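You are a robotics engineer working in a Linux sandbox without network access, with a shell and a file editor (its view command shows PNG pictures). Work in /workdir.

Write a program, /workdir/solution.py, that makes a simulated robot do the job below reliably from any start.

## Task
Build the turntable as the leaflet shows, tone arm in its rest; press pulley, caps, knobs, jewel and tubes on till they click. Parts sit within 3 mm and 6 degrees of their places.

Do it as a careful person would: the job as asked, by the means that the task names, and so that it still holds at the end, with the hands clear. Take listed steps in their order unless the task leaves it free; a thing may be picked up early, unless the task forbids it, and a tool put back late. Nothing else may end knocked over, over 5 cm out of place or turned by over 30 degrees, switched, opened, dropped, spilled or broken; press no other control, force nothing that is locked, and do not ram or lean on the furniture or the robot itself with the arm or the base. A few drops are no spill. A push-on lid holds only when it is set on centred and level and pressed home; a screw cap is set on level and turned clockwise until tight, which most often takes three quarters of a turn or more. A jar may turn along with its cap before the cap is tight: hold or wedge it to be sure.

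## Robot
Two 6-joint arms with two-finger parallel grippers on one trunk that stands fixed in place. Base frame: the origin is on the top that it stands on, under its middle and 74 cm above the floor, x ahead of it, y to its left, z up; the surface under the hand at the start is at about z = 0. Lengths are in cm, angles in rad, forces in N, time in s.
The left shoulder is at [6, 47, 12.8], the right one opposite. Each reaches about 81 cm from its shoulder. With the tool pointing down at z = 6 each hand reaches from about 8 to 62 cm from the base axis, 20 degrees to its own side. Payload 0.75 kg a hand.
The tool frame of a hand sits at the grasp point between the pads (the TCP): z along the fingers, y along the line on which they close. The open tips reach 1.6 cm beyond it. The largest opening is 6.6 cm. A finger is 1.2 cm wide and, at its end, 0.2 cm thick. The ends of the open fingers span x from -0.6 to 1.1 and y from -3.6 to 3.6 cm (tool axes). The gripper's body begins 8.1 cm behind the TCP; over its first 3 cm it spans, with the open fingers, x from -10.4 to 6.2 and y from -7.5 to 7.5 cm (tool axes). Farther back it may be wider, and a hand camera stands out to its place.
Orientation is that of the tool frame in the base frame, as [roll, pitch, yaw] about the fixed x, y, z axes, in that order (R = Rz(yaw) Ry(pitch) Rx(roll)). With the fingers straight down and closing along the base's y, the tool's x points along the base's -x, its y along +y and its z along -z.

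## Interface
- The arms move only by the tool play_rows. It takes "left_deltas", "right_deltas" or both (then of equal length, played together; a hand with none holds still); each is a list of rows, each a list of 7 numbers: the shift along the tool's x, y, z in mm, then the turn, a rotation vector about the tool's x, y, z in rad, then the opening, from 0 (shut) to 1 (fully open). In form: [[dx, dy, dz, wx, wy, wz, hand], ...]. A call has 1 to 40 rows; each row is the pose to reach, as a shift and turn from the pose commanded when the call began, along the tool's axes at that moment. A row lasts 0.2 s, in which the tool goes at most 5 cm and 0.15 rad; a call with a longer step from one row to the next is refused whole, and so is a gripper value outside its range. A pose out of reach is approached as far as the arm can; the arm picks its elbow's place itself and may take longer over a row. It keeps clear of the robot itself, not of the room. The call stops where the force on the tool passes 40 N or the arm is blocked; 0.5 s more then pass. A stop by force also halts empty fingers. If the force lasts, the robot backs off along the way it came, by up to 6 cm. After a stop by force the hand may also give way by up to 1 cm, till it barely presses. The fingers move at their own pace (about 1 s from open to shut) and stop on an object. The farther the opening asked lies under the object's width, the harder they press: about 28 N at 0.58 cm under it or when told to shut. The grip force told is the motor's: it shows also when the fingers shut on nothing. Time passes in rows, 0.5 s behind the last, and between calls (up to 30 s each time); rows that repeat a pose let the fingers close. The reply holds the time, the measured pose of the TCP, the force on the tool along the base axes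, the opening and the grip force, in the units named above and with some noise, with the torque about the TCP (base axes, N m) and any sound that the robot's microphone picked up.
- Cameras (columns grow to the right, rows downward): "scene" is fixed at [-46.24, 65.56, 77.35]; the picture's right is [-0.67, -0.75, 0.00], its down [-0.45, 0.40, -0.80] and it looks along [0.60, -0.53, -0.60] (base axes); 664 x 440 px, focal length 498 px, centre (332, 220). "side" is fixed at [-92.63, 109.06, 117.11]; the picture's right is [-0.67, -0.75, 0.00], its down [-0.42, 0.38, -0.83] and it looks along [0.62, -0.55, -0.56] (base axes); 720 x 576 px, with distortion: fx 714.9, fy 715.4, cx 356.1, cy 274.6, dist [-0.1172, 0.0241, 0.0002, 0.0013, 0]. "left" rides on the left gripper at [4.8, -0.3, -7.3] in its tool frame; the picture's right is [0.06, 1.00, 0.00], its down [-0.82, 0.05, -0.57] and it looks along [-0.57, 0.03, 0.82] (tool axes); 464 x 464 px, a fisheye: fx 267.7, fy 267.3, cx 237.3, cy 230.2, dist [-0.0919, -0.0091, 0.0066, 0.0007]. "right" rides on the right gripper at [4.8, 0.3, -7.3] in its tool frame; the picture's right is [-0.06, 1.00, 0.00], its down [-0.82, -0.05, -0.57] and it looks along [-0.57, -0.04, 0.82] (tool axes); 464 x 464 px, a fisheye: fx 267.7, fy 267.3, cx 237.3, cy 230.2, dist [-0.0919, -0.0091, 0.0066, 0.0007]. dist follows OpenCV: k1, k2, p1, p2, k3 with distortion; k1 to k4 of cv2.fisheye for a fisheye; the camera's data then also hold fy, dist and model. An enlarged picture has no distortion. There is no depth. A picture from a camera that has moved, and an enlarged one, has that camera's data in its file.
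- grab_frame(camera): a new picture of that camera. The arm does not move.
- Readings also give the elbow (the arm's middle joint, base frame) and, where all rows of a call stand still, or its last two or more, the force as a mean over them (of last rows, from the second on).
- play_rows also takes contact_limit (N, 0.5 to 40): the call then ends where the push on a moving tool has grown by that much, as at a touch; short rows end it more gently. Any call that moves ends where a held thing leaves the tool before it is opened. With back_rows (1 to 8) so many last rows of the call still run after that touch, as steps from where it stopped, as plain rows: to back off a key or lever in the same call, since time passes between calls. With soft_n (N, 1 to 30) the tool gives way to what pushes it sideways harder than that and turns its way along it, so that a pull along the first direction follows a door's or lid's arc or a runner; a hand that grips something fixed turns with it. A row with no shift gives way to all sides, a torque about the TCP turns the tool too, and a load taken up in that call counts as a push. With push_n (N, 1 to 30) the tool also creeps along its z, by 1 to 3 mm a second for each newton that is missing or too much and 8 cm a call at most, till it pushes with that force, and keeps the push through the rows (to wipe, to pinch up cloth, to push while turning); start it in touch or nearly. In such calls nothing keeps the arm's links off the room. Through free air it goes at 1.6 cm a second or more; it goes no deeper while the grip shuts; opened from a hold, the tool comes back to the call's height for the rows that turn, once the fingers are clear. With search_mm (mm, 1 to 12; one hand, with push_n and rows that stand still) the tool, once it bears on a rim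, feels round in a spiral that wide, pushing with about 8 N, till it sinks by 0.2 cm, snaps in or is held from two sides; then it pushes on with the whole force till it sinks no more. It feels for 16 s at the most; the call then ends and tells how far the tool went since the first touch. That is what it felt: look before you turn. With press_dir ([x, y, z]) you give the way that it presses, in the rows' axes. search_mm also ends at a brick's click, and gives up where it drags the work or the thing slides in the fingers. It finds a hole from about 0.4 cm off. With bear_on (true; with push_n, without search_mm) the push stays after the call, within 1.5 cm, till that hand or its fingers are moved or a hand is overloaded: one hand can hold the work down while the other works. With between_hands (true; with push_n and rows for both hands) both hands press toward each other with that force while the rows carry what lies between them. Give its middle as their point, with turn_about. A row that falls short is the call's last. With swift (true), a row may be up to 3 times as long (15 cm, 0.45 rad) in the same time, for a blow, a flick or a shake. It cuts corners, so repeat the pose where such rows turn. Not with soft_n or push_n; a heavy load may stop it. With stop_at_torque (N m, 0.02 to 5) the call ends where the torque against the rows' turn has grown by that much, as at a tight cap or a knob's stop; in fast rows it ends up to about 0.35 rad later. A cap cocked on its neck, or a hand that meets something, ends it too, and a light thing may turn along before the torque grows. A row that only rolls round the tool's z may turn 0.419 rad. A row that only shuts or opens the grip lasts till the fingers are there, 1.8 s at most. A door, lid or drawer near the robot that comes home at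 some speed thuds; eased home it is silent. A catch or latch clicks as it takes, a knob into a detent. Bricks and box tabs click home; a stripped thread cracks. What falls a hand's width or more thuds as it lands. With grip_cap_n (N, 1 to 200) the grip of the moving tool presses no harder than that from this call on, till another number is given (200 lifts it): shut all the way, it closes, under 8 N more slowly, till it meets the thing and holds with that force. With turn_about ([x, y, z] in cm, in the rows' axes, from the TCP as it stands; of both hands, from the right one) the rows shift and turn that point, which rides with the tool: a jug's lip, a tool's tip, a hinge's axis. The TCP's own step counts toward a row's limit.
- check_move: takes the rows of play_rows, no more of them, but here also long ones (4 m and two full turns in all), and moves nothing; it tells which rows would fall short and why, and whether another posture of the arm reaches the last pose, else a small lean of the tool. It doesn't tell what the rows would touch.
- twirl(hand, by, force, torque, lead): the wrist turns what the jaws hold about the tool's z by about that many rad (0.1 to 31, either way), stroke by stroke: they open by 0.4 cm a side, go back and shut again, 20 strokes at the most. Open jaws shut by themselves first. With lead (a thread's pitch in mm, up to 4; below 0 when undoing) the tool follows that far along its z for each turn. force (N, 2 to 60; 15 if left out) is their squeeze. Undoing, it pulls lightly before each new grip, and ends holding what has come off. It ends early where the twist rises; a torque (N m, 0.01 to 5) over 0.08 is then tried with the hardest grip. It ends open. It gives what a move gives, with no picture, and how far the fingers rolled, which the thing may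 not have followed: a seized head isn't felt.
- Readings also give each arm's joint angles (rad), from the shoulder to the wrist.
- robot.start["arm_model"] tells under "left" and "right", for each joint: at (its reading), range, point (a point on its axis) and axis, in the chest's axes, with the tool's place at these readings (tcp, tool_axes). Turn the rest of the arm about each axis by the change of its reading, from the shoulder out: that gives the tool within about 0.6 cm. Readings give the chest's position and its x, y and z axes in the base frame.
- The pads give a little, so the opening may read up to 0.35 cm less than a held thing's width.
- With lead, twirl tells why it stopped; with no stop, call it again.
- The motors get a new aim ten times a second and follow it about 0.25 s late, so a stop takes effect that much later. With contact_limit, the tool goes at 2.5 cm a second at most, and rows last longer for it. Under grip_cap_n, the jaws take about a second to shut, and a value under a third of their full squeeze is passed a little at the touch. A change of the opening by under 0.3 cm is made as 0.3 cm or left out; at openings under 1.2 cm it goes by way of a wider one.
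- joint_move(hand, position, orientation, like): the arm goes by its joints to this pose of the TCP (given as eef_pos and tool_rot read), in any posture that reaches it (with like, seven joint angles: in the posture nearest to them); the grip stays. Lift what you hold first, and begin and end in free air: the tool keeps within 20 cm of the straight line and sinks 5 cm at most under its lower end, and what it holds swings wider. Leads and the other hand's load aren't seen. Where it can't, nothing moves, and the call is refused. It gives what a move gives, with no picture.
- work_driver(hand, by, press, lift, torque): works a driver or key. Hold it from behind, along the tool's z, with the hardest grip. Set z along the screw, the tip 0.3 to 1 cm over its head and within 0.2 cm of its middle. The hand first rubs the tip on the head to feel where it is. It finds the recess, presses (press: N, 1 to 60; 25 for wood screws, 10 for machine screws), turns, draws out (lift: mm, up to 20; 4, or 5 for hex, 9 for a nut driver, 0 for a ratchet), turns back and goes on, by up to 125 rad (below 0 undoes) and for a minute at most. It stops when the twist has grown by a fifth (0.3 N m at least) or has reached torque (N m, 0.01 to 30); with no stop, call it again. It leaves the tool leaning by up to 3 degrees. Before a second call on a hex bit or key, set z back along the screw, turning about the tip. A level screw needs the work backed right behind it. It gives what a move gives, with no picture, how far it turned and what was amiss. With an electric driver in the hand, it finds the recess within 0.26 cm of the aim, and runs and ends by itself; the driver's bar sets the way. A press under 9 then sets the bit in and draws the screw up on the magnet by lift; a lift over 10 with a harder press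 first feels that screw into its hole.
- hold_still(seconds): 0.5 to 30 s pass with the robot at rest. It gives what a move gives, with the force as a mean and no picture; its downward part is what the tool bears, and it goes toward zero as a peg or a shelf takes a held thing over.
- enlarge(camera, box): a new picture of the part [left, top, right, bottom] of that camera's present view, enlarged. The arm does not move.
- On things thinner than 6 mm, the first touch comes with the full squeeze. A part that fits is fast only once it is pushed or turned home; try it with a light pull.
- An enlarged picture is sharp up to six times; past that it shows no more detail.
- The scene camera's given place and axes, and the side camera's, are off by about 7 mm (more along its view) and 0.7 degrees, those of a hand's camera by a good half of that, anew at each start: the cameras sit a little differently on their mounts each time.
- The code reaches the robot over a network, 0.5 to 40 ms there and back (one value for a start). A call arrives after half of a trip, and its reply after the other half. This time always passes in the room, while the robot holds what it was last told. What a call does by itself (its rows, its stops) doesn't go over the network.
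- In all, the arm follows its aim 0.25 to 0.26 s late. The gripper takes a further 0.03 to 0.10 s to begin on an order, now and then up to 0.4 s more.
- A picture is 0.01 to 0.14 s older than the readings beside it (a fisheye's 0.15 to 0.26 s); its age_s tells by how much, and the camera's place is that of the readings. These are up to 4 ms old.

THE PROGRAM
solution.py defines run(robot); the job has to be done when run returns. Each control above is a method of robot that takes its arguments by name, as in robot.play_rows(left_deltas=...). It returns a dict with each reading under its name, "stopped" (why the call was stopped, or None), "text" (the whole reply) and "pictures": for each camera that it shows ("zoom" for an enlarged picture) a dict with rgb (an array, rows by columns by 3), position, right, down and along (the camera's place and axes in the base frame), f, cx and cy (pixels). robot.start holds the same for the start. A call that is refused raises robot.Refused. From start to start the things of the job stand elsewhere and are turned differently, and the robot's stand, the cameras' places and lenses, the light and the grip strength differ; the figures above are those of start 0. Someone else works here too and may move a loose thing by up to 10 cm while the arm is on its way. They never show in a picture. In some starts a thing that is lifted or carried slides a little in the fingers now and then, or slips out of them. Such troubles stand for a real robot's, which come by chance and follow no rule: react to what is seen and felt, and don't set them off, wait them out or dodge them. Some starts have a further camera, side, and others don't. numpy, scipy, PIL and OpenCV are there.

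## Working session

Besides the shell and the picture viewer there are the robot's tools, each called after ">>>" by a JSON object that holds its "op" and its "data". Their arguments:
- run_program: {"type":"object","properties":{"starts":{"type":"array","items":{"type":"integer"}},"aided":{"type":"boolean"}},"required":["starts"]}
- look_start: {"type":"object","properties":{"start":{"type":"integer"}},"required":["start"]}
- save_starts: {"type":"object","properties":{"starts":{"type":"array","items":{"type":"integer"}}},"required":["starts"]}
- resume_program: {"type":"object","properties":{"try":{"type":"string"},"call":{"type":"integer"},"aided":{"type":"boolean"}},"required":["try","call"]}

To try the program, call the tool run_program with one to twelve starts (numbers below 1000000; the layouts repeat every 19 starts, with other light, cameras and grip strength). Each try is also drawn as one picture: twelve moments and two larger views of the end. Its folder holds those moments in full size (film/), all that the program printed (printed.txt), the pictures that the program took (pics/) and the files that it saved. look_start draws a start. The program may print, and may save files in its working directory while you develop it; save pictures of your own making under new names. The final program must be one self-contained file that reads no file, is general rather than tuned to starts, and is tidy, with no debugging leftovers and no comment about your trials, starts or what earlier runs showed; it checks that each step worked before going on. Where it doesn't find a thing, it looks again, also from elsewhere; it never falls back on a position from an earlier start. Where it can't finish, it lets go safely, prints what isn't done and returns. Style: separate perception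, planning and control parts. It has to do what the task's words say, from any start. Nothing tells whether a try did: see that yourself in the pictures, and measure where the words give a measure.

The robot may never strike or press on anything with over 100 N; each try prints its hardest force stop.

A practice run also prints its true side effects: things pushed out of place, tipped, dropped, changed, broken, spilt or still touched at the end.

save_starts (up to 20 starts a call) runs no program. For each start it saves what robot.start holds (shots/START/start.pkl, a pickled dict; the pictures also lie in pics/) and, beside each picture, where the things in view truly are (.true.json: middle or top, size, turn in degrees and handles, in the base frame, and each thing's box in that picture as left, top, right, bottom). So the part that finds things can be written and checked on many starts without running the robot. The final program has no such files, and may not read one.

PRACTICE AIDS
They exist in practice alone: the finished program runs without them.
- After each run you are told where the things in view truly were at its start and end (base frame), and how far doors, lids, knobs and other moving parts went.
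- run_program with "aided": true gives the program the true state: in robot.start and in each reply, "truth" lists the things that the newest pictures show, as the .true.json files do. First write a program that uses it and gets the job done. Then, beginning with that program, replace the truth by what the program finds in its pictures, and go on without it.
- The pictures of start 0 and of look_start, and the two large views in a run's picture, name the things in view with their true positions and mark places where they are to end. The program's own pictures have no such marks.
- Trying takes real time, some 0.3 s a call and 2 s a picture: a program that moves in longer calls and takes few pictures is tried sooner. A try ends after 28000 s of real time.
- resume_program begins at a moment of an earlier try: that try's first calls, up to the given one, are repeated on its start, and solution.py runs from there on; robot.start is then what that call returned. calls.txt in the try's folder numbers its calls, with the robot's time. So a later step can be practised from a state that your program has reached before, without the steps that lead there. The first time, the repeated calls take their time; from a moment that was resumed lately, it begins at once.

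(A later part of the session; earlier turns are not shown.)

```bash
cd /workdir && cat src/50_routes.py src/55_moves.py
```

```text
# =============================================================================
# Planning: clearance, routes and viewpoints
# =============================================================================

CRUISE_GAP = 2.0      # kept from everything between two places
LOWEST_CRUISE = 7.0   # of the empty hand above the table, which clears any part that is not where it was seen
LONGEST_REACH = 59.6  # from the shoulder to the wrist


class Hull:
    """What moves with the tool, in its frame: the fingers, the hand's body and any load."""

    BODY_POINTS = np.concatenate([solid.surface(1.5) for solid in HAND_BODY])
    GUARDED_BODY = np.concatenate([solid.edges(None, 1.0)[0] for solid in HAND_BODY[::2]])     # what the robot watches

    def __init__(self, opening, load=()):
        self.near = fingers(round(opening, 1)) + list(load)
        self.points = np.concatenate([self.BODY_POINTS] + [solid.surface(0.6) for solid in self.near])
        self.guarded = np.concatenate([self.GUARDED_BODY] + [solid.corners for solid in self.near[:4]])
        self.loaded = bool(load)


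def nearest(solids, points, most):
    """The least distance of the points from the solids, if that is less than `most`."""
    for solid in solids:
        close = points[((points - solid.centre) ** 2).sum(1) < (solid.extent + max(most, 0.0)) ** 2]
        if len(close):
            most = min(most, solid.distance(close).min())
    return most


class Obstacles:
    """All that one arm must keep clear of. Gaps are counted from the nearest that is safe for each kind of thing."""

    FOOTING = 0.3     # the fingertips may come this much nearer to what they reach down to

    def __init__(self, side, world, without=None):
        things = world.things(without)
        self.side, self.table = side, world.table
        self.points = np.concatenate([np.zeros((0, 3))] + [solid.surface(0.3) for solid in things if solid.slim])
        self.broad = moved([solid for solid in things if not solid.slim] + BASE_PLATES, pose(-self.FOOTING * UP))
        self.furniture = world.furniture() + other_arm(side)

    def from_walls(self, points):
        (_, back), (right, left) = self.table
        return min(back - points[:, 0].max(), left - points[:, 1].max(), points[:, 1].min() - right)

    def gap(self, q, hull, most=CRUISE_GAP):
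        """The clearance of the arm at these joint angles, up to `most`."""
        _, joints, T = joint_frames(self.side, q)
        hand = apply(T, hull.points)
        knee = SHOULDER[self.side] + 30.0 * rot_z(q[0]) @ rot_y(q[1])[:, 2]
        links = np.array([knee, *np.linspace(joints[2], joints[3], 6)])
        most = min(most, hand[:, 2].min() + self.FOOTING, self.from_walls(hand) - 1.0, self.from_walls(links) - 2.5)
        most = min(most, base_margin(self.side, apply(T, hull.guarded)) + 0.7)
        most = nearest(self.furniture, hand, most + 0.8) - 0.8
        most = nearest(self.furniture + self.broad, links, most + 4.0) - 4.0
        most = nearest(self.broad, hand, most)
        points = apply(inverse(T), self.points[np.abs(self.points - T[:3, 3]).max(1) < 24])
        most = nearest(hull.near, points, most)
        return nearest(HAND_BODY, points, most + 0.5) - 0.5


def straight(side, start, end, step=1.0):
    """Joint angles along a straight move of the tool, without its start."""
    whole = difference(end, start)
    count = max(1, math.ceil(np.linalg.norm(whole[:3]) / step), math.ceil(np.linalg.norm(whole[3:]) / 0.05))
    return [joints_for(side, nudged(start, whole * k / count)) for k in range(1, count + 1)]


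def raised(side, T, height, widest=math.inf):
    """T brought up to this height. It slants away from the arm's base if that is near, and is drawn in as far as
    the arm's length or `widest` asks."""
    rise, away = max(height - T[2, 3], 0.0), (T[:3, 3] - SHOULDER[side]) * [1, 1, 0]
    edgewise = unit(np.cross(T[:3, 1], UP))
    slant = np.clip(min(0.7 * rise, 2 * (15.0 - np.linalg.norm(away))), 0.0, 4.0) * (T[2, 3] < 10.0)
    T = shifted(T, UP * rise + edgewise * (edgewise @ unit(away)) * slant)
    wrist = T[:3, 3] - WRIST_TO_TOOL * T[:3, 2] - SHOULDER[side]
    out = math.hypot(wrist[0], wrist[1])
    allowed = min(out, widest, math.sqrt(max(LONGEST_REACH ** 2 - wrist[2] ** 2, 1.0)))
    return shifted(T, wrist * [1, 1, 0] * (allowed / out - 1))


def rising(side, T, height):
    """Joint angles from T up to this height."""
    knee = raised(side, T, min(height, T[2, 3] + 5.0))
    return [joints_for(side, T)] + straight(side, T, knee) + straight(side, knee, raised(side, T, height))


def route(obstacles, start, goal, hull):
    """Joint angles from `start` straight up, across at the least height that is clear, and straight down to `goal`."""
    side = obstacles.side
    ends = tool_pose(side, start), tool_pose(side, goal)
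    lowest = min(T[2, 3] for T in ends)
    if not hull.loaded and np.linalg.norm((ends[0] - ends[1])[:2, 3]) > 3.0:
        lowest = max(lowest, *(T[2, 3] - apply(T, hull.points)[:, 2].min() + LOWEST_CRUISE for T in ends))
    options = [(height, widest) for widest in (math.inf, 42.0, 30.0) for height in np.arange(lowest, 36.0, 2.0)]
    options.sort(key=lambda option: option[0] + max(60.0 - option[1], 0.0) / 3)
    best = (-math.inf, None)
    for height, widest in options:
        rises = [rising(side, T, height) for T in ends]
        turns = [joints_for(side, raised(side, T, height, widest)) for T in ends]
        corners = [rises[0][-1], *turns, rises[1][-1]]
        across = [q for a, b in zip(corners, corners[1:]) for q in swing(side, a, b)]
        if not all(within_limits(q, 0.1) for q in turns):
            continue
        least = CRUISE_GAP
        for q in across[::-2] + [corners[0]]:
            least = obstacles.gap(q, hull, least)
            if least <= best[0]:
                break
        else:
            best = least, rises[0] + across + rises[1][::-1]
            if least > CRUISE_GAP - 1e-6:
                break
    return best[1] if best[0] > 0.2 else None


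def swing(side, start, end):
    """Joint angles from `start` (left out) to `end`, all joints moving evenly."""
    count = math.ceil(np.abs((end - start) * [40, 40, 30, 14, 14, 8]).max() + 1e-9)
    return list(np.linspace(start, end, count + 1)[1:])


def paced(side, path, speed=3.6):
    """The path in rows of at most `speed` cm that start and end gently."""
    poses = [tool_pose(side, q) for q in path]
    steps = [difference(b, a) for a, b in zip(poses, poses[1:])]
    along = np.cumsum([0.0] + [max(np.linalg.norm(step[:3]), 31 * np.linalg.norm(step[3:])) for step in steps])
    first, last, step = [0.0], [along[-1]], speed / 8
    while last[-1] - first[-1] > 2 * step:
        last.append(last[-1] - step)
        first.append(first[-1] + step)
        step = min(step * 1.8, speed)
    if last[-1] - first[-1] > step:
        first.append((first[-1] + last[-1]) / 2)
    return list(np.stack([np.interp(first[1:] + last[::-1], along, angles) for angles in np.transpose(path)], 1))


def parking(side):
    heading = -0.15 if side == "left" else 0.15
    return joints_for(side, hand_down(SHOULDER[side] * [1, 1, 0] + rot_z(heading) @ [25.0, 0.0, 27.0], heading))


def other_arm(side):
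    """The solids of the other arm, which is parked while this one works."""
    other = SIDES[side == "left"]
    return whole_arm(other, parking(other))


def viewpoints(obstacles, camera, target, distances, leans=(-0.25, 0.0, 0.2, 0.4, 0.6), rolls=(0, 90, -90, 160, -160)):
    """Joint angles at which the hand's camera has `target` in the clear part of its picture, with lean and roll."""
    side, hull = obstacles.side, Hull(FULL_OPENING)
    for distance, lean, roll in itertools.product(distances, leans, rolls):
        turn = hand_down(target, heading_to(side, target), lean)[:3, :3] @ rot_z(math.radians(roll))
        q = joints_for(side, pose(target - turn @ (camera[:3, 3] + distance * unit(np.array([-0.15, 0.0, 1.0]))), turn))
        if within_limits(q) and q[2] < 2.55 and obstacles.gap(q, hull) > CRUISE_GAP - 1e-6:
            yield q, lean, roll


class Coverage:
    """How badly each place on the table still needs to be looked at."""

    def __init__(self, world, about=None):
        self.world = world
        self.cells = level_grid(((2.0, 72.0), TABLE_AREA[1]), 2.0, 1.0)
        if about is None:
            self.need = np.where(inside(self.cells, ((0.0, 62.0), (-66.0, 72.0))), 1.0, 0.1)
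        else:
            self.need = 0.003 + np.exp(-((self.cells - about)[..., :2] ** 2).sum(-1) / 300)
        self.tried = []

    def open_need(self):
        flat = self.cells.reshape(-1, 3)
        taken = np.min([solid.distance(flat - 0.7 * UP) for solid in self.world.furniture() + BASE_PLATES
                        + self.world.things()], 0) < 0.0
        return self.need * ~taken.reshape(self.need.shape) * inside(self.cells, self.world.table, 3.0)

    def quality(self, view, q, solids):
        """How well each cell would show to the camera of `view` at these joint angles, 0 to 1."""
        camera = tool_pose(view.side, q) @ view.model.camera
        to_eye = camera[:3, 3] - self.cells
        worth = np.clip(4 * unit(to_eye)[..., 2] - 2.3, 0, 1) * np.clip((66 - np.linalg.norm(to_eye, axis=-1)) / 15, 0, 1)
        worth *= view.sample(~widened(~view.clear, 12), self.cells, camera) * view.picture.shows(
            apply(inverse(camera), self.cells), 14.0)
        worth[worth > 0] *= ~hidden_by(solids, camera[:3, 3], self.cells[worth > 0] - 0.9 * UP)
        return worth

    def best_view(self, views, obstacles, scenery):
        """The arm and joint angles for the next look. The arguments hold, by arm, any view of its camera,
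        its obstacles and the solids that may stand in its camera's way."""
        need = self.open_need()
        target = self.cells[np.unravel_index(np.argmax(cv2.GaussianBlur(need, (0, 0), 3)), need.shape)]
        options = []
        for side in SIDES:
            for q, _, _ in viewpoints(obstacles[side], views[side].model.camera, target, (40.0, 28.0)):
                seen_before = sum(side == other and np.abs(q - past).max() < 0.3 for other, past in self.tried)
                options.append(((need * self.quality(views[side], q, scenery[side])).sum() / 4 ** seen_before, side, q))
        self.need *= 1 - 0.3 * np.exp(-((self.cells - target) ** 2).sum(-1) / 100)
        return max(options, key=lambda option: option[0])[1:] if options else None

    def strike(self, view, solids, unknown):
        """Takes off what the view has shown, but for the places of the spots that are still unknown."""
        q = view.model.true_joints(view.read)
        self.tried.append((view.side, q))
        self.need *= 1 - 0.97 * self.quality(view, q, solids)
        for spot in unknown:
            close = np.linalg.norm(self.cells - spot.point, axis=-1) < 3.0
            self.need[close] = np.maximum(self.need[close], 3.0 / len(self.tried))


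# =============================================================================
# Planning: how to hold a part, and by which moves to bring it to its seat
# =============================================================================

CLEARANCE = 1.1     # by which the fingers are opened wider than a part
AMPLE = 0.5         # clearance about the hand that leaves no worry
SLIGHT_TILTS = (0, 12, -12, 20, -20, 30, -30, 40, -40)
STEEP_TILTS = tuple(sign * tilt for tilt in (35, 45, 50, 58, 75, 90, 105, 125, 135, 145, 165, 180) for sign in (1, -1))


@dataclass(frozen=True)
class Grip:
    """A way of holding a part: the arm, the place on the part, and the hand's tilt from its axis (degrees)."""
    side: str
    hold: Hold
    tilt: int

    @property
    def opening(self):
        return min(self.hold.width + CLEARANCE, FULL_OPENING)

    def tool(self, kind):
        """The tool's pose in the part's frame."""
        hold, tilt = self.hold, math.radians(self.tilt)
        overhang = 0.3 * abs(math.cos(tilt)) + 0.5 * abs(math.sin(tilt))
        height = max(hold.height + 0.3, min(hold.height, 0.2) + overhang)
        if abs(self.tilt) > 110:
            height = min(height, kind.height - 0.2 - overhang)
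        return hand_down((0.0, hold.along, height), math.radians(hold.spin), tilt) @ pose(-PINCH)


@dataclass(frozen=True)
class Poke(Grip):
    """The shut fingertips poised over a part's top, with their lower corner near its axis."""
    POISE = 0.7
    opening = 0.0

    def tool(self, kind):
        tip = np.array([TIP_X + 0.37 * np.sign(self.tilt), 0.0, TIP_Z])
        return hand_down(UP * (kind.height + self.POISE), 0.0, math.radians(self.tilt)) @ pose(-tip)


@dataclass
class Stance:
    """The tool's pose for a grip on a part that rests somewhere, and how awkward that is."""
    tool: np.ndarray
    gap: float
    cost: float
    confirmed: bool = False


class Station:
    """A pose in which a part rests, to be taken from or brought to. `rise` is the straight way above it."""

    def __init__(self, part, rise, obstacles):
        self.kind, self.pose, self.rise, self.obstacles = part.kind, part.pose, rise, obstacles
        self._stances = {}

    def stance(self, grip):
        """The best stance for this grip, or None."""
        if grip not in self._stances:
            self._stances[grip] = self.find_stances(grip)
        return next(iter(self._stances[grip]), None)

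    def confirm(self, grip, in_reach):
        """Strikes off the best stances for a grip till the robot allows one. Returns whether the first stands."""
        stances, first = self._stances[grip], self.stance(grip)
        while stances and not stances[0].confirmed:
            stances[0].confirmed = in_reach(grip.side, stances[0].tool, grip.opening)
            if not stances[0].confirmed:
                stances.pop(0)
        return first.confirmed

    def find_stances(self, grip):
        kind, side, held = self.kind, grip.side, grip.tool(self.kind)
        options = []
        for turn in np.arange(kind.turns or 24) * 2 * math.pi / (kind.turns or 24):
            tool = self.pose @ pose(rotation=rot_z(turn)) @ held
            if abs(tool[2, 1]) < 0.28 and tool[2, 2] < -0.5:
                q, above = joints_for(side, tool), joints_for(side, shifted(tool, UP * self.rise))
                if within_limits(q) and within_limits(above) and np.abs(q - above).max() < 1.0:
                    leaning = 2 * math.acos(min(1.0, -tool[2, 2])) ** 2 + 10 * tool[2, 1] ** 2
                    options.append((posture_cost(q) + leaning, tool))
        hull, obstacles, stances = Hull(grip.opening), self.obstacles[side], []
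        for cost, tool in sorted(options, key=lambda option: option[0]):
            gap = 1.0
            for height in (0.0, 1.5, 3.5, 6.0, 9.0):
                if gap > 0.2:
                    gap = obstacles.gap(joints_for(side, raised(side, tool, tool[2, 3] + height)), hull, gap)
            if gap > 0.2:
                stances.append(Stance(tool, gap, cost + 1.5 * (1.0 - gap) ** 3))
            if len(stances) >= 6 and min(stance.cost for stance in stances) <= cost:
                break
        return sorted(stances, key=lambda stance: stance.cost)[:8]


def posture_cost(q):
    """Small for joints that are well within their limits, an elbow that is bent and a hand that is not rolled far."""
    margin = np.minimum(q - JOINT_LOW, JOINT_HIGH - q)
    return float(3 * (np.maximum(0.3 - margin, 0) ** 2).sum() + 6 * max(0.98 - q[2], 0.0) ** 2 + 0.02 * q[5] ** 2)


@dataclass
class Move:
    """One pick and place. `seat` is None if the part is only put down to be taken anew."""
    part: Part
    grip: Grip
    pick: np.ndarray      # the tool's poses
    place: np.ndarray
    seat: Seat
    cost: float           # of this move and those that must follow


Link = collections.namedtuple("Link", "cost grip start end")


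class Planner:
    """Finds the cheapest chain of moves that brings a part to its seat, by way of free places if need be.

    `in_reach` tells whether the robot allows a tool pose; `failures` counts the vain attempts with each grip.
    """

    MOVE_COST = 1.0

    def __init__(self, world, part, in_reach, failures):
        self.world, self.part, self.kind = world, part, part.kind
        self.in_reach, self.failures = in_reach, failures
        self.obstacles = {side: Obstacles(side, world, part) for side in SIDES}
        self.start = Station(part, 1.5, self.obstacles)
        self.levels = (0.0, DECK_HEIGHT)
        self.upright = part.pose[2, 2] > 0.7
        tilts = SLIGHT_TILTS + (() if self.upright else STEEP_TILTS)
        self.grips = [Grip(side, hold, tilt) for tilt in tilts for side in SIDES for hold in self.kind.holds]

    def room_to_take(self):
        """The best clearance with which the part can be taken, up to what is ample."""
        room = 0.0
        for grip in self.grips:
            if room < AMPLE and self.start.stance(grip) and self.start.confirm(grip, self.in_reach):
                room = max(room, min(self.start.stance(grip).gap, AMPLE))
        return room

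    def best_poke(self):
        """The best way to press the part down from above, and the tool's pose poised for it; or None."""
        pokes = [Poke(side, None, tilt) for tilt in SLIGHT_TILTS for side in SIDES]
        while pokes := [poke for poke in pokes if self.start.stance(poke)]:
            poke = min(pokes, key=lambda poke: self.start.stance(poke).cost + 0.5 * self.failures[poke])
            if self.start.confirm(poke, self.in_reach):
                return poke, self.start.stance(poke).tool
        return None

    def move_aside(self, now, seat):
        """A move that can be made in the world `now`, and leaves the part where it can be taken in this one."""
        self.start = Station(self.part, 1.5, {side: Obstacles(side, now, self.part) for side in SIDES})
        self.levels = (0.0,)
        return self.first_move(seat, direct=False)

    def first_move(self, seat, direct=True):
        goal = Station(Part(self.kind, self.world.plinth @ seat.pose), seat.mouth - seat.height + 1.0, self.obstacles)
        while chain := self.cheapest_chain(self.start, goal, direct):
            if all(station.confirm(link.grip, self.in_reach) for link in chain for station in (link.start, link.end)):
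                _, grip, start, end = chain[0]
                return Move(self.part, grip, start.stance(grip).tool, end.stance(grip).tool,
                            seat if end is goal else None, sum(link.cost for link in chain))
        return None

    def cheapest_chain(self, start, goal, direct):
        best, least, visited = None, 30.0, set()
        queue = [(0.0, start, [])]
        while queue:
            queue.sort(key=lambda entry: entry[0])
            spent, here, chain = queue.pop(0)
            if (direct or chain) and (last := self.link(here, goal, least - spent, fitting=True)):
                best, least = chain + [last], spent + last.cost
            if least - spent > 2 * self.MOVE_COST + (0.0 if self.upright else 2.0):
                for stop in self.free_stations:
                    if stop not in visited and (step := self.link(here, stop, least - spent - self.MOVE_COST)):
                        visited.add(stop)
                        queue.append((spent + step.cost, stop, chain + [step]))
        return best

    def link(self, start, end, limit, fitting=False):
        """The cheapest single move between two stations that costs less than `limit`, or None."""
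        best = None
        for grip in self.grips:
            cost = self.MOVE_COST + 0.3 * self.failures[grip]
            if grip.hold.along:
                cost += math.inf if fitting else 0.6
            if fitting and self.kind is TUBE and grip.tilt < 0:     # the camera would see the glass end on
                cost += 0.6
            leaning = sum(2 * math.radians(grip.tilt if at.pose[2, 2] > 0 else 180 - abs(grip.tilt)) ** 2
                          for at in (start, end) if abs(at.pose[2, 2]) > 0.7)
            if cost + leaning < limit and start.stance(grip) and end.stance(grip):
                cost += start.stance(grip).cost + end.stance(grip).cost
                if cost < limit:
                    limit, best = cost, Link(cost, grip, start, end)
        return best

    def free_stations(self):
        """Free places for the part, in each useful posture."""
        headings = [rot_z(k * math.pi / 3) for k in range(6)]
        rotations = headings if self.kind.turns else [UPRIGHT]
        if not self.upright:
            rotations = rotations + [heading @ LYING for heading in headings]
        return [Station(Part(self.kind, at), 1.5, self.obstacles)
                for at in free_poses(self.world, self.part, rotations, self.levels)]


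def free_poses(world, part, rotations, levels):
    """For each rotation a few roomy poses of the part: handy for the one arm, for the other, or for both."""
    solids = world.things(part)[1:] + world.furniture() + BASE_PLATES
    grids = np.array([level_grid(((4.0, 60.0), (-56.0, 56.0)), 1.0, level) for level in levels])
    beyond_deck = world.beyond_deck(grids)
    room = np.where(grids[..., 2] > 1.0, 0.5 - beyond_deck, beyond_deck - 0.5)
    for solid, height in itertools.product(solids, (-0.1, 0.5, 2.0, 4.0)):
        room = np.minimum(room, solid.distance(grids + UP * height))
    away = np.array([np.linalg.norm((grids - SHOULDER[side])[..., :2], axis=-1) for side in SIDES])
    cramped = np.maximum(18.0 - np.linalg.norm(grids[..., :2], axis=-1), 0.0)
    for rotation in rotations:
        footprint = np.zeros((25, 25), np.uint8)
        footprint[tuple(np.round((part.kind.points - part.kind.centre) @ rotation[:2].T).astype(int).T + 12)] = 1
        spare = np.array([cv2.erode(layer, footprint, borderValue=0.0) for layer in room])
        for awkward in (np.abs(away - 38).max(0), *np.abs(away - 38)):
            cost = np.where(spare > 1.8, 0.25 * np.maximum(awkward, 8) + 0.5 * cramped - np.minimum(spare, 6.0), np.inf)
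            for _ in range(3):
                if np.isfinite(cost.min()):
                    place = grids[np.unravel_index(np.argmin(cost), cost.shape)]
                    cost[np.linalg.norm(grids - place, axis=-1) < 7] = np.inf
                    yield resting(part.kind, rotation, place)


def next_move(world, seat, in_reach, failures):
    """The next move towards filling a seat, or None. Parts that would be hemmed in later are moved aside first."""
    for part in world.loose:
        if not part.stays_in_reach:
            room = Planner(world.when_due(part.kind, True)[0], part, in_reach, failures).room_to_take()
            part.stays_in_reach = room >= AMPLE or (room > 0 and room + 0.2 > Planner(
                world, part, in_reach, failures).room_to_take())
        if not part.stays_in_reach and part.kind is not seat.kind:
            later, its_seat = world.when_due(part.kind, False)
            if move := Planner(later, part, in_reach, failures).move_aside(world, its_seat):
                return move
    parts = [part for part in world.loose if part.kind is seat.kind]
    moves = [Planner(world, part, in_reach, failures).first_move(seat) for part in parts]
    return min(filter(None, moves), key=lambda move: (move.part.stays_in_reach, move.cost), default=None)


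class Approach:
    """The straight way down of a held part to the pose `at`, turned as little as can be from how it is held now."""

    def __init__(self, at, load, tool):
        now, turns = (tool @ load.pose)[:3, :3], load.kind.turns
        options = [at[:3, :3] @ rot_z(2 * math.pi * k / turns) for k in range(turns)]
        options = options or [turn_between(now[:, 2], at[:3, 2]) @ now]
        self.home = pose(at[:3, 3], max(options, key=lambda rotation: np.trace(rotation @ now.T)))
        self.held = load.pose

    def tool(self, height):
        """The tool's pose with the part so high above its home."""
        return shifted(self.home, UP * height) @ inverse(self.held)

    def foot(self, tool):
        return (tool @ self.held)[:3, 3]

    def height(self, tool):
        return self.foot(tool)[2] - self.home[2, 3]
```

```bash
cd /workdir && cat src/60_control.py src/65_rig.py src/70_scout.py
```

```text
# =============================================================================
# Control: driving one arm
# =============================================================================

# How far (degrees) a joint's aim must lead it to move it forward or backward, and the same per N m of load.
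LEAD_FORWARD = np.radians([[0.28, 0.08, -0.15, 0.14, 0.2, 0.37], [0.0, -0.055, 0.0, -0.9, -1.0, 0.0]])
LEAD_BACKWARD = np.radians([[-0.28, -0.31, -1.13, -0.14, -0.08, -0.37], [0.0, -0.18, 0.0, -0.9, -1.0, 0.0]])
JOINT_TOLERANCE = np.radians([0.05, 0.05, 0.07, 0.1, 0.1, 0.25])
TRIM_LIMIT = np.radians([0.4, 0.7, 0.7, 1.2, 0.8, 1.0])


class Trouble(Exception):
    """Something did not go as planned, and is worth another attempt."""


class Defeat(Exception):
    """The job cannot go on."""


def bridged(side, start, end):
    """Joint angles from `start` (left out) to `end` in steps that a row can make."""
    step = difference(tool_pose(side, end), tool_pose(side, start))
    if np.linalg.norm(step[:3]) < 4.7 and np.linalg.norm(step[3:]) < 0.14:
        return [end]
    return bridged(side, start, (start + end) / 2) + bridged(side, (start + end) / 2, end)


class Arm:
    """Drives an arm by its joints, making up for their friction and sag. Poses given and returned are true ones."""

    def __init__(self, robot, side, model):
        self.robot, self.side, self.model = robot, side, model
        self.aim = None
        self.aim_known = False
        self.jaws = 1.0
        self.load = None         # the part that the fingers should hold, with its pose in the tool's frame
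        self.load_width = 0.0
        self.clicked = False
        self.trim = np.zeros((2, 6))
        self.note(robot.start)

    def note(self, reply):
        self.read = joints_for(self.side, read_pose(reply, self.side))
        self.opening = reply[f"{self.side}_opening"]
        self.force = np.linalg.norm(reply[f"{self.side}_contact_force"])
        self.clicked |= any(sound in reply["text"].partition("heard:")[2] for sound in ("snap", "click"))

    @property
    def joints(self):
        return self.model.true_joints(self.read)

    @property
    def pose(self):
        return tool_pose(self.side, self.joints)

    @property
    def holds(self):
        return self.load is not None and abs(self.opening + 0.1 - self.load_width) < 0.35

    def lead(self, q, forward):
        load = gravity_load(self.side, q)
        return np.where(forward, LEAD_FORWARD[0] + LEAD_FORWARD[1] * load + self.trim[0],
                        LEAD_BACKWARD[0] + LEAD_BACKWARD[1] * load + self.trim[1])

    def send(self, control, **arguments):
        try:
            reply = control(**arguments)
        except self.robot.Refused as refusal:
            raise Trouble(f"the {self.side} arm refused a move ({refusal})") from refusal
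        self.note(reply)
        return reply

    def jump(self, q):
        """Goes to these joint readings in the robot's own way, which also makes the arm's aim known."""
        T = tool_pose(self.side, q)
        flip = -1.0 if self.side == "left" else 1.0
        like = [flip * q[0], q[1], 0.0, q[2], flip * q[3], q[4], flip * q[5]]
        self.send(self.robot.joint_move, hand=self.side, position=T[:3, 3].tolist(), like=np.array(like).tolist(),
                  orientation=Rotation.from_matrix(T[:3, :3]).as_euler("xyz").tolist())
        self.aim, self.aim_known = q.copy(), True

    def rows_to(self, aims):
        back = inverse(tool_pose(self.side, self.aim))
        steps = [back @ tool_pose(self.side, aim) for aim in aims]
        return [(10 * step[:3, 3]).tolist() + rotvec(step[:3, :3]).tolist() + [self.jaws] for step in steps]

    def play(self, aims):
        aims = [q for a, b in zip([self.aim, *aims], aims) for q in bridged(self.side, a, b)]
        for first in range(0, len(aims), 40):
            batch = aims[first:first + 40]
            reply = self.send(self.robot.play_rows, **{f"{self.side}_deltas": self.rows_to(batch)})
            self.aim = batch[-1]
            if reply["stopped"]:
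                self.aim, self.aim_known = self.read.copy(), False
            if self.load and not self.holds:
                raise Trouble(f"the {self.side} hand does not hold the part")
            if reply["stopped"]:
                raise Trouble(f"the {self.side} arm was stopped")

    def follow(self, path, rest=1, free=True):
        """Runs through true joint angles, a row each. In `free` air, what the joints miss trims their leads."""
        at, aim, aims = self.read, self.aim, []
        way = np.zeros(6, int)
        for q in map(self.model.read_joints, path):
            moves, forward = np.abs(q - at) > JOINT_TOLERANCE, q > at
            aim, at = np.where(moves, q + self.lead(q, forward), aim), np.where(moves, q, at)
            way = np.where(moves, np.where(forward, 1, -1), way)
            aims.append(aim)
        self.play(aims + [aim] * rest)
        if free and self.aim_known and self.read[2] > 0.75:
            miss = np.clip(at - self.read, -TRIM_LIMIT, TRIM_LIMIT)
            self.trim = np.clip(self.trim + 0.45 * miss * [way > 0, way < 0], -TRIM_LIMIT, TRIM_LIMIT)

    def reach(self, *poses, speed=2.0, **options):
        """Takes the tool through these poses in straight lines."""
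        poses = [self.pose, *poses]
        path = [self.joints] + [q for a, b in zip(poses, poses[1:]) for q in straight(self.side, a, b)]
        self.follow(paced(self.side, path, speed), **options)

    def settle(self, goal, aside, along):
        """Corrects the tool till it is near enough to the goal, sideways and in height."""
        for _ in range(4):
            miss = difference(goal, self.pose)
            if np.linalg.norm(miss[:2]) < aside and abs(miss[2]) < along and abs(miss[5]) < 0.012:
                break
            self.follow([joints_for(self.side, goal)])

    def press(self, tool, point, force, wiggle=0.0):
        """Pushes straight down at a point, with the tool drawn towards a pose. A side force may circle meanwhile."""
        q = self.model.read_joints(joints_for(self.side, tool))
        sinking = joints_for(self.side, shifted(tool, -0.5 * UP)) > joints_for(self.side, tool)
        pushes = [-force * UP]
        if wiggle:
            pushes += [rot_z(k * math.pi / 3) @ [wiggle, 0.0, -force] for k in range(7)] + pushes
        aims = [q + self.lead(q, sinking) + wind_up(self.side, self.joints, push, point) for push in pushes]
        self.play(self.ramp(aims[0]) + aims)

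    def relax(self):
        """Takes the load off the joints, leaving the tool where it is."""
        self.play(self.ramp(self.read + (self.lead(self.read, True) + self.lead(self.read, False)) / 2))

    def ramp(self, aim):
        return list(np.linspace(self.aim, aim, 2 + int(np.abs(aim - self.aim).max() / 0.03))[1:])

    def set_jaws(self, opening):
        self.jaws, self.load = opening / FULL_OPENING, None
        self.play([self.aim])

    def grasp(self, load, width):
        """Shuts the fingers and checks that they have met something of this width."""
        self.set_jaws(0.0)
        self.load, self.load_width = load, width
        self.play([self.aim])


class Rig:
    """Both arms with their cameras. One arm works at a time, while the other is parked."""

    def __init__(self, robot, world):
        self.robot, self.world = robot, world
        start = robot.start
        self.models = {side: ArmModel(side, inverse(read_pose(start, side)) @ camera_pose(start["pictures"][side]))
                       for side in SIDES}
        self.arms = {side: Arm(robot, side, self.models[side]) for side in SIDES}
        self.working = None
        self.answers = {}      # what the robot has said about reaching poses

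    def begin(self):
        for side in sorted(SIDES, key=lambda side: -abs(self.arms[side].pose[1, 3])):
            self.arms[side].jump(parking(side))

    def listen(self):
        for arm in self.arms.values():
            arm.clicked = False

    @property
    def clicked(self):
        """Whether there has been a click since the robot began to listen."""
        return any(arm.clicked for arm in self.arms.values())

    def obstacles(self, side, without=None):
        return Obstacles(side, self.world, without)

    def scenery(self, side, without=None):
        """The known solids that may stand in the way of this arm's camera."""
        return self.world.furniture() + BASE_PLATES + self.world.things(without) + other_arm(side)

    def use(self, side):
        """Parks any other arm that has been working, and returns this one."""
        if self.working not in (None, side):
            self.travel(self.working, parking(self.working))
        self.working = side
        return self.arms.get(side)

    def in_reach(self, side, tool, opening):
        """Whether the robot lets the tool go there; near its own body it is asked."""
        arm, q, hull = self.arms[side], joints_for(side, tool), Hull(opening)
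        if (q[2] < 2.72 and base_margin(side, apply(tool, hull.guarded)) > 2.5
                and nearest(MAST, apply(tool, hull.points), 2.0) >= 2.0):
            return True
        key = side, *np.round(q, 3), opening
        if key not in self.answers:
            descent = rising(side, tool, 16.0)[::-1]
            path = [*np.linspace(arm.joints, parking(side), 10)[1:], *np.linspace(parking(side), descent[0], 12)[1:],
                    *descent[1:]]
            rows = [row[:6] + [opening / FULL_OPENING] for row in arm.rows_to([arm.model.read_joints(q) for q in path])]
            try:
                answer = self.robot.check_move(**{f"{side}_deltas": rows})["text"]
                self.answers[key] = "reaches the last pose" not in answer
            except self.robot.Refused:
                return base_margin(side, apply(tool, hull.guarded)) > 0.5
        return self.answers[key]

    def travel(self, side, goal):
        arm = self.use(side)
        if not arm.aim_known:
            arm.reach(raised(side, arm.pose, max(arm.pose[2, 3] + 3.0, 16.0)))
            arm.jump(arm.read)
        hull = Hull(max(arm.opening, arm.jaws * FULL_OPENING), arm.load.solids if arm.load else ())
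        path = route(self.obstacles(side), arm.joints, goal, hull)
        if path is None:
            raise Trouble(f"no clear way for the {side} arm")
        arm.follow(paced(side, path), rest=2)
        if np.linalg.norm(difference(arm.pose, tool_pose(side, goal))[:3]) > 0.8:
            arm.jump(arm.aim)
            arm.follow([goal], rest=2)

    def look(self, side):
        arm = self.arms[side]
        picture = Picture(self.robot.grab_frame(camera=side)["pictures"][side])
        return View(arm.model, arm.read, arm.opening, picture)

    def zoom(self, view, point, radius):
        """An enlarged picture of a ball about a point of the base frame. The arm must not have moved since the view."""
        local = apply(inverse(view.camera), point)
        size = view.picture.size[0]
        half = np.clip(1.1 * radius * view.picture.scale(local), size / 12, size / 2)
        middle = np.clip(view.picture.project(local), half, size - half)
        box = np.round([*(middle - half), *(middle + half)]).astype(int).tolist()
        return Picture(self.robot.enlarge(camera=view.side, box=box)["pictures"]["zoom"])


# =============================================================================
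# Control: looking round
# =============================================================================

SURE = 0.52     # the score from which a sighting is believed


def believable(fit):
    return fit.support > 0.4 and fit.count > 150


class Scout:
    """Moves the cameras about to find the plinth, calibrate the arms and find the parts."""

    def __init__(self, rig):
        self.rig, self.world = rig, rig.world
        self.calibration = Calibration(rig.models)
        self.last_view = {}

    def look_from(self, side, q):
        self.rig.arms[side].jaws = 1.0
        self.rig.travel(side, q)
        view = self.last_view[side] = self.rig.look(side)
        return view

    def find_plinth(self):
        """Looks over the middle of the table till the plinth shows. Returns that view and the fit."""
        for (x, y), side in itertools.product(((27, 0), (24, 12), (24, -12), (38, 0), (30, 25), (30, -25)), SIDES):
            options = viewpoints(self.rig.obstacles(side), self.rig.models[side].camera, np.array([x, y, DECK_HEIGHT]),
                                 (40.0,), (0.4, 0.6, 0.2, 0.8), (0,))
            for q, _, _ in itertools.islice(options, 1):
                view = self.look_from(side, q)
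                fit = discover_plinth(view, self.world.turntable())
                if believable(fit):
                    self.world.plinth = on_table(view.camera @ fit.pose)
                    return view, fit
        raise Defeat("the plinth is not to be found")

    def check_plinth(self, view, screens):
        """Notes where the plinth now stands, if this view from high above shows it."""
        solids = self.world.turntable()
        fit = max(sight_plinth(view, solids, self.world.plinth, 11.0, screens), discover_plinth(view, solids),
                  key=lambda fit: fit.support)
        if believable(fit):
            self.world.plinth = on_table(view.camera @ fit.pose)

    def calibrate(self):
        """Looks at the plinth in several postures of each arm, and maps the table from the same views."""
        view, fit = self.find_plinth()
        views = [view]
        self.learn(view, fit)
        for side in sorted(SIDES, key=lambda side: side != view.side):
            good = 0
            for q in self.postures_to_calibrate(side):
                view = self.look_from(side, q)
                views.append(view)
                if not good:
                    self.calibration.add_fingers(side, sight_fingers(view, [view.picture]))
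                fit = sight_plinth(view, PLINTH, self.world.plinth, 2.0 if good > 1 else 6.0)
                if believable(fit):
                    self.learn(view, fit)
                    good += 1
                if good == 5:
                    break
            if good < 3:
                raise Defeat(f"the {side} camera does not make out the plinth")
        map_table(self.world, views)
        return views

    def learn(self, view, fit):
        self.calibration.add_plinth(view.side, view.read, fit)
        self.world.plinth = self.calibration.solve(self.world.plinth)

    def postures_to_calibrate(self, side):
        """Yields joint angles that show the plinth, each as unlike those before as can be."""
        options = [q for q, _, _ in viewpoints(self.rig.obstacles(side), self.rig.models[side].camera,
                                               self.world.plinth[:3, 3], (26.0, 36.0), (0.0, 0.2, 0.4, 0.6, 0.8),
                                               (0, 75, -75, 150, -150))]
        taken = []
        for _ in range(min(9, len(options))):
            taken.append(max(options, key=lambda q: min([np.linalg.norm((q - past) * [2, 2, 2, 1, 2, 0.6]) for past in taken]
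                                                        or [-abs(q[5]) - q[1]])))
            yield taken[-1]

    def search(self, wanted, coverage, looks, views=None):
        """Looks over the table till no part of the wanted kinds is missing. Returns whether that came about.
        If earlier `views` are given, the table is mapped further, too."""
        rig = self.rig
        for _ in range(looks):
            choice = coverage.best_view(self.last_view, {side: rig.obstacles(side) for side in SIDES},
                                        {side: rig.scenery(side) for side in SIDES})
            if choice is not None:
                view = self.look_from(*choice)
                unknown = self.examine(view, tumbled=views is None or len(coverage.tried) > 8)
                coverage.strike(view, self.in_view(view), unknown)
                if views is not None:
                    views.append(view)
                    map_table(self.world, views)
            if not set(wanted) & set(self.world.missing()):
                return True
        return False

    def survey(self):
        """Calibrates the arms and finds the parts of the kit."""
        views = self.calibrate()
        self.search(KINDS, Coverage(self.world), 24, views)

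    def find_again(self, kind, about):
        """Looks for a part that was last known near `about`: nearby first, then on the deck, then everywhere."""
        coverage = Coverage(self.world, about)
        over_deck = self.world.beyond_deck(about) < 0.0
        return (self.search([kind], coverage, 1 if over_deck else 2) or self.search_deck(kind, about, 0)
                or self.search([kind], coverage, 8) or self.search_deck(kind, about, 1)
                or self.search([kind], Coverage(self.world), 16) or self.search_deck(kind, about, 2))

    def look_at(self, point, distance, choice=0):
        """A view of a point from above; each `choice` takes it from another side. None if there is no such view."""
        options = [(side, q) for side in SIDES for q, _, _ in viewpoints(
            self.rig.obstacles(side), self.rig.models[side].camera, point, (distance,), (0.0, 0.3, 0.6), (0, 90, -90))]
        if not options:
            return None
        options.sort(key=lambda option: posture_cost(option[1]) + (option[0] != self.rig.working))
        eyes = np.array([(tool_pose(side, q) @ self.rig.models[side].camera)[:3, 3] for side, q in options])
        taken = [0]
        for _ in range(choice):
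            taken.append(np.argmax(np.linalg.norm(eyes[:, None] - eyes[taken], axis=2).min(1)))
        return self.look_from(*options[taken[-1]])

    def close_looks(self, part):
        """Yields views of a part's place from three sides, each with an enlarged picture of it."""
        for choice in range(3):
            if view := self.look_at(part.centre, 20.0, choice):
                yield view, self.rig.zoom(view, part.centre, part.kind.extent + 2.0)

    def search_deck(self, kind, about, choice):
        """Goes over the deck and the platter piece by piece. Returns whether the part is found."""
        tiles = apply(self.world.plinth, self.world.tiles())
        while len(tiles):
            first = tiles[np.argmin(np.linalg.norm(tiles - about, axis=1))]
            near = np.linalg.norm(tiles - first, axis=1) < 13.0
            group, tiles = tiles[near], tiles[~near]
            view, sightings = self.look_at(group.mean(0), 30.0, choice), []
            for tile in group if view else ():
                closeup = Closeup(view, self.rig.zoom(view, tile, 5.0 + kind.extent), self.in_view(view))
                sightings += closeup.recognise([kind], tile, 5.0, tile[2], tumbled=True)
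            if self.believe(sightings):
                return True
        return False

    def in_view(self, view, without=None):
        return self.rig.scenery(view.side, without) + arm_links(view.side, view.model.true_joints(view.read))[:2]

    def examine(self, view, tumbled):
        """Enlarges what the view shows besides the known things. Returns the spots that remain unknown."""
        for part in absent_parts(view, self.world, lambda part: self.in_view(view, part)):
            self.world.loose.remove(part)
        unknown = []
        while True:
            spots = [spot for spot in unexplained_spots(view, self.world, self.in_view(view))
                     if all(np.linalg.norm(spot.point - other.point) > 1.0 for other in unknown)]
            worthwhile = [spot for spot in spots if unit(view.camera[:3, 3] - spot.point)[2] > 0.72]
            if not worthwhile or not self.world.missing():
                return unknown + spots
            spot = min(worthwhile, key=lambda spot: (not spot.whole, np.linalg.norm(spot.point - view.camera[:3, 3])))
            if not self.identify(view, spot, tumbled):
                unknown.append(spot)

    def identify(self, view, spot, tumbled):
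        closeup = Closeup(view, self.rig.zoom(view, spot.point, spot.radius + 2.5), self.in_view(view))
        kinds = [kind for kind in KINDS if kind.extent < 2.2 * spot.radius + (1.0 if spot.whole else 2.5)]
        fallen = [kind for kind in kinds if tumbled and kind in self.world.missing()]
        reach = min(spot.radius + 1.0, 5.0)
        return self.believe(closeup.recognise([kind for kind in kinds if kind not in fallen], spot.point, reach)
                            + closeup.recognise(fallen, spot.point, reach, tumbled=True))

    def believe(self, sightings):
        """Enters the best sighting if it is sure. Returns whether that told anything new."""
        possible = [sighting for sighting in sightings if self.world.has_room_for(sighting.part)]
        best = max(possible, key=lambda sighting: sighting.score, default=None)
        return best is not None and best.score > SURE and self.world.take_note(best.part)
```

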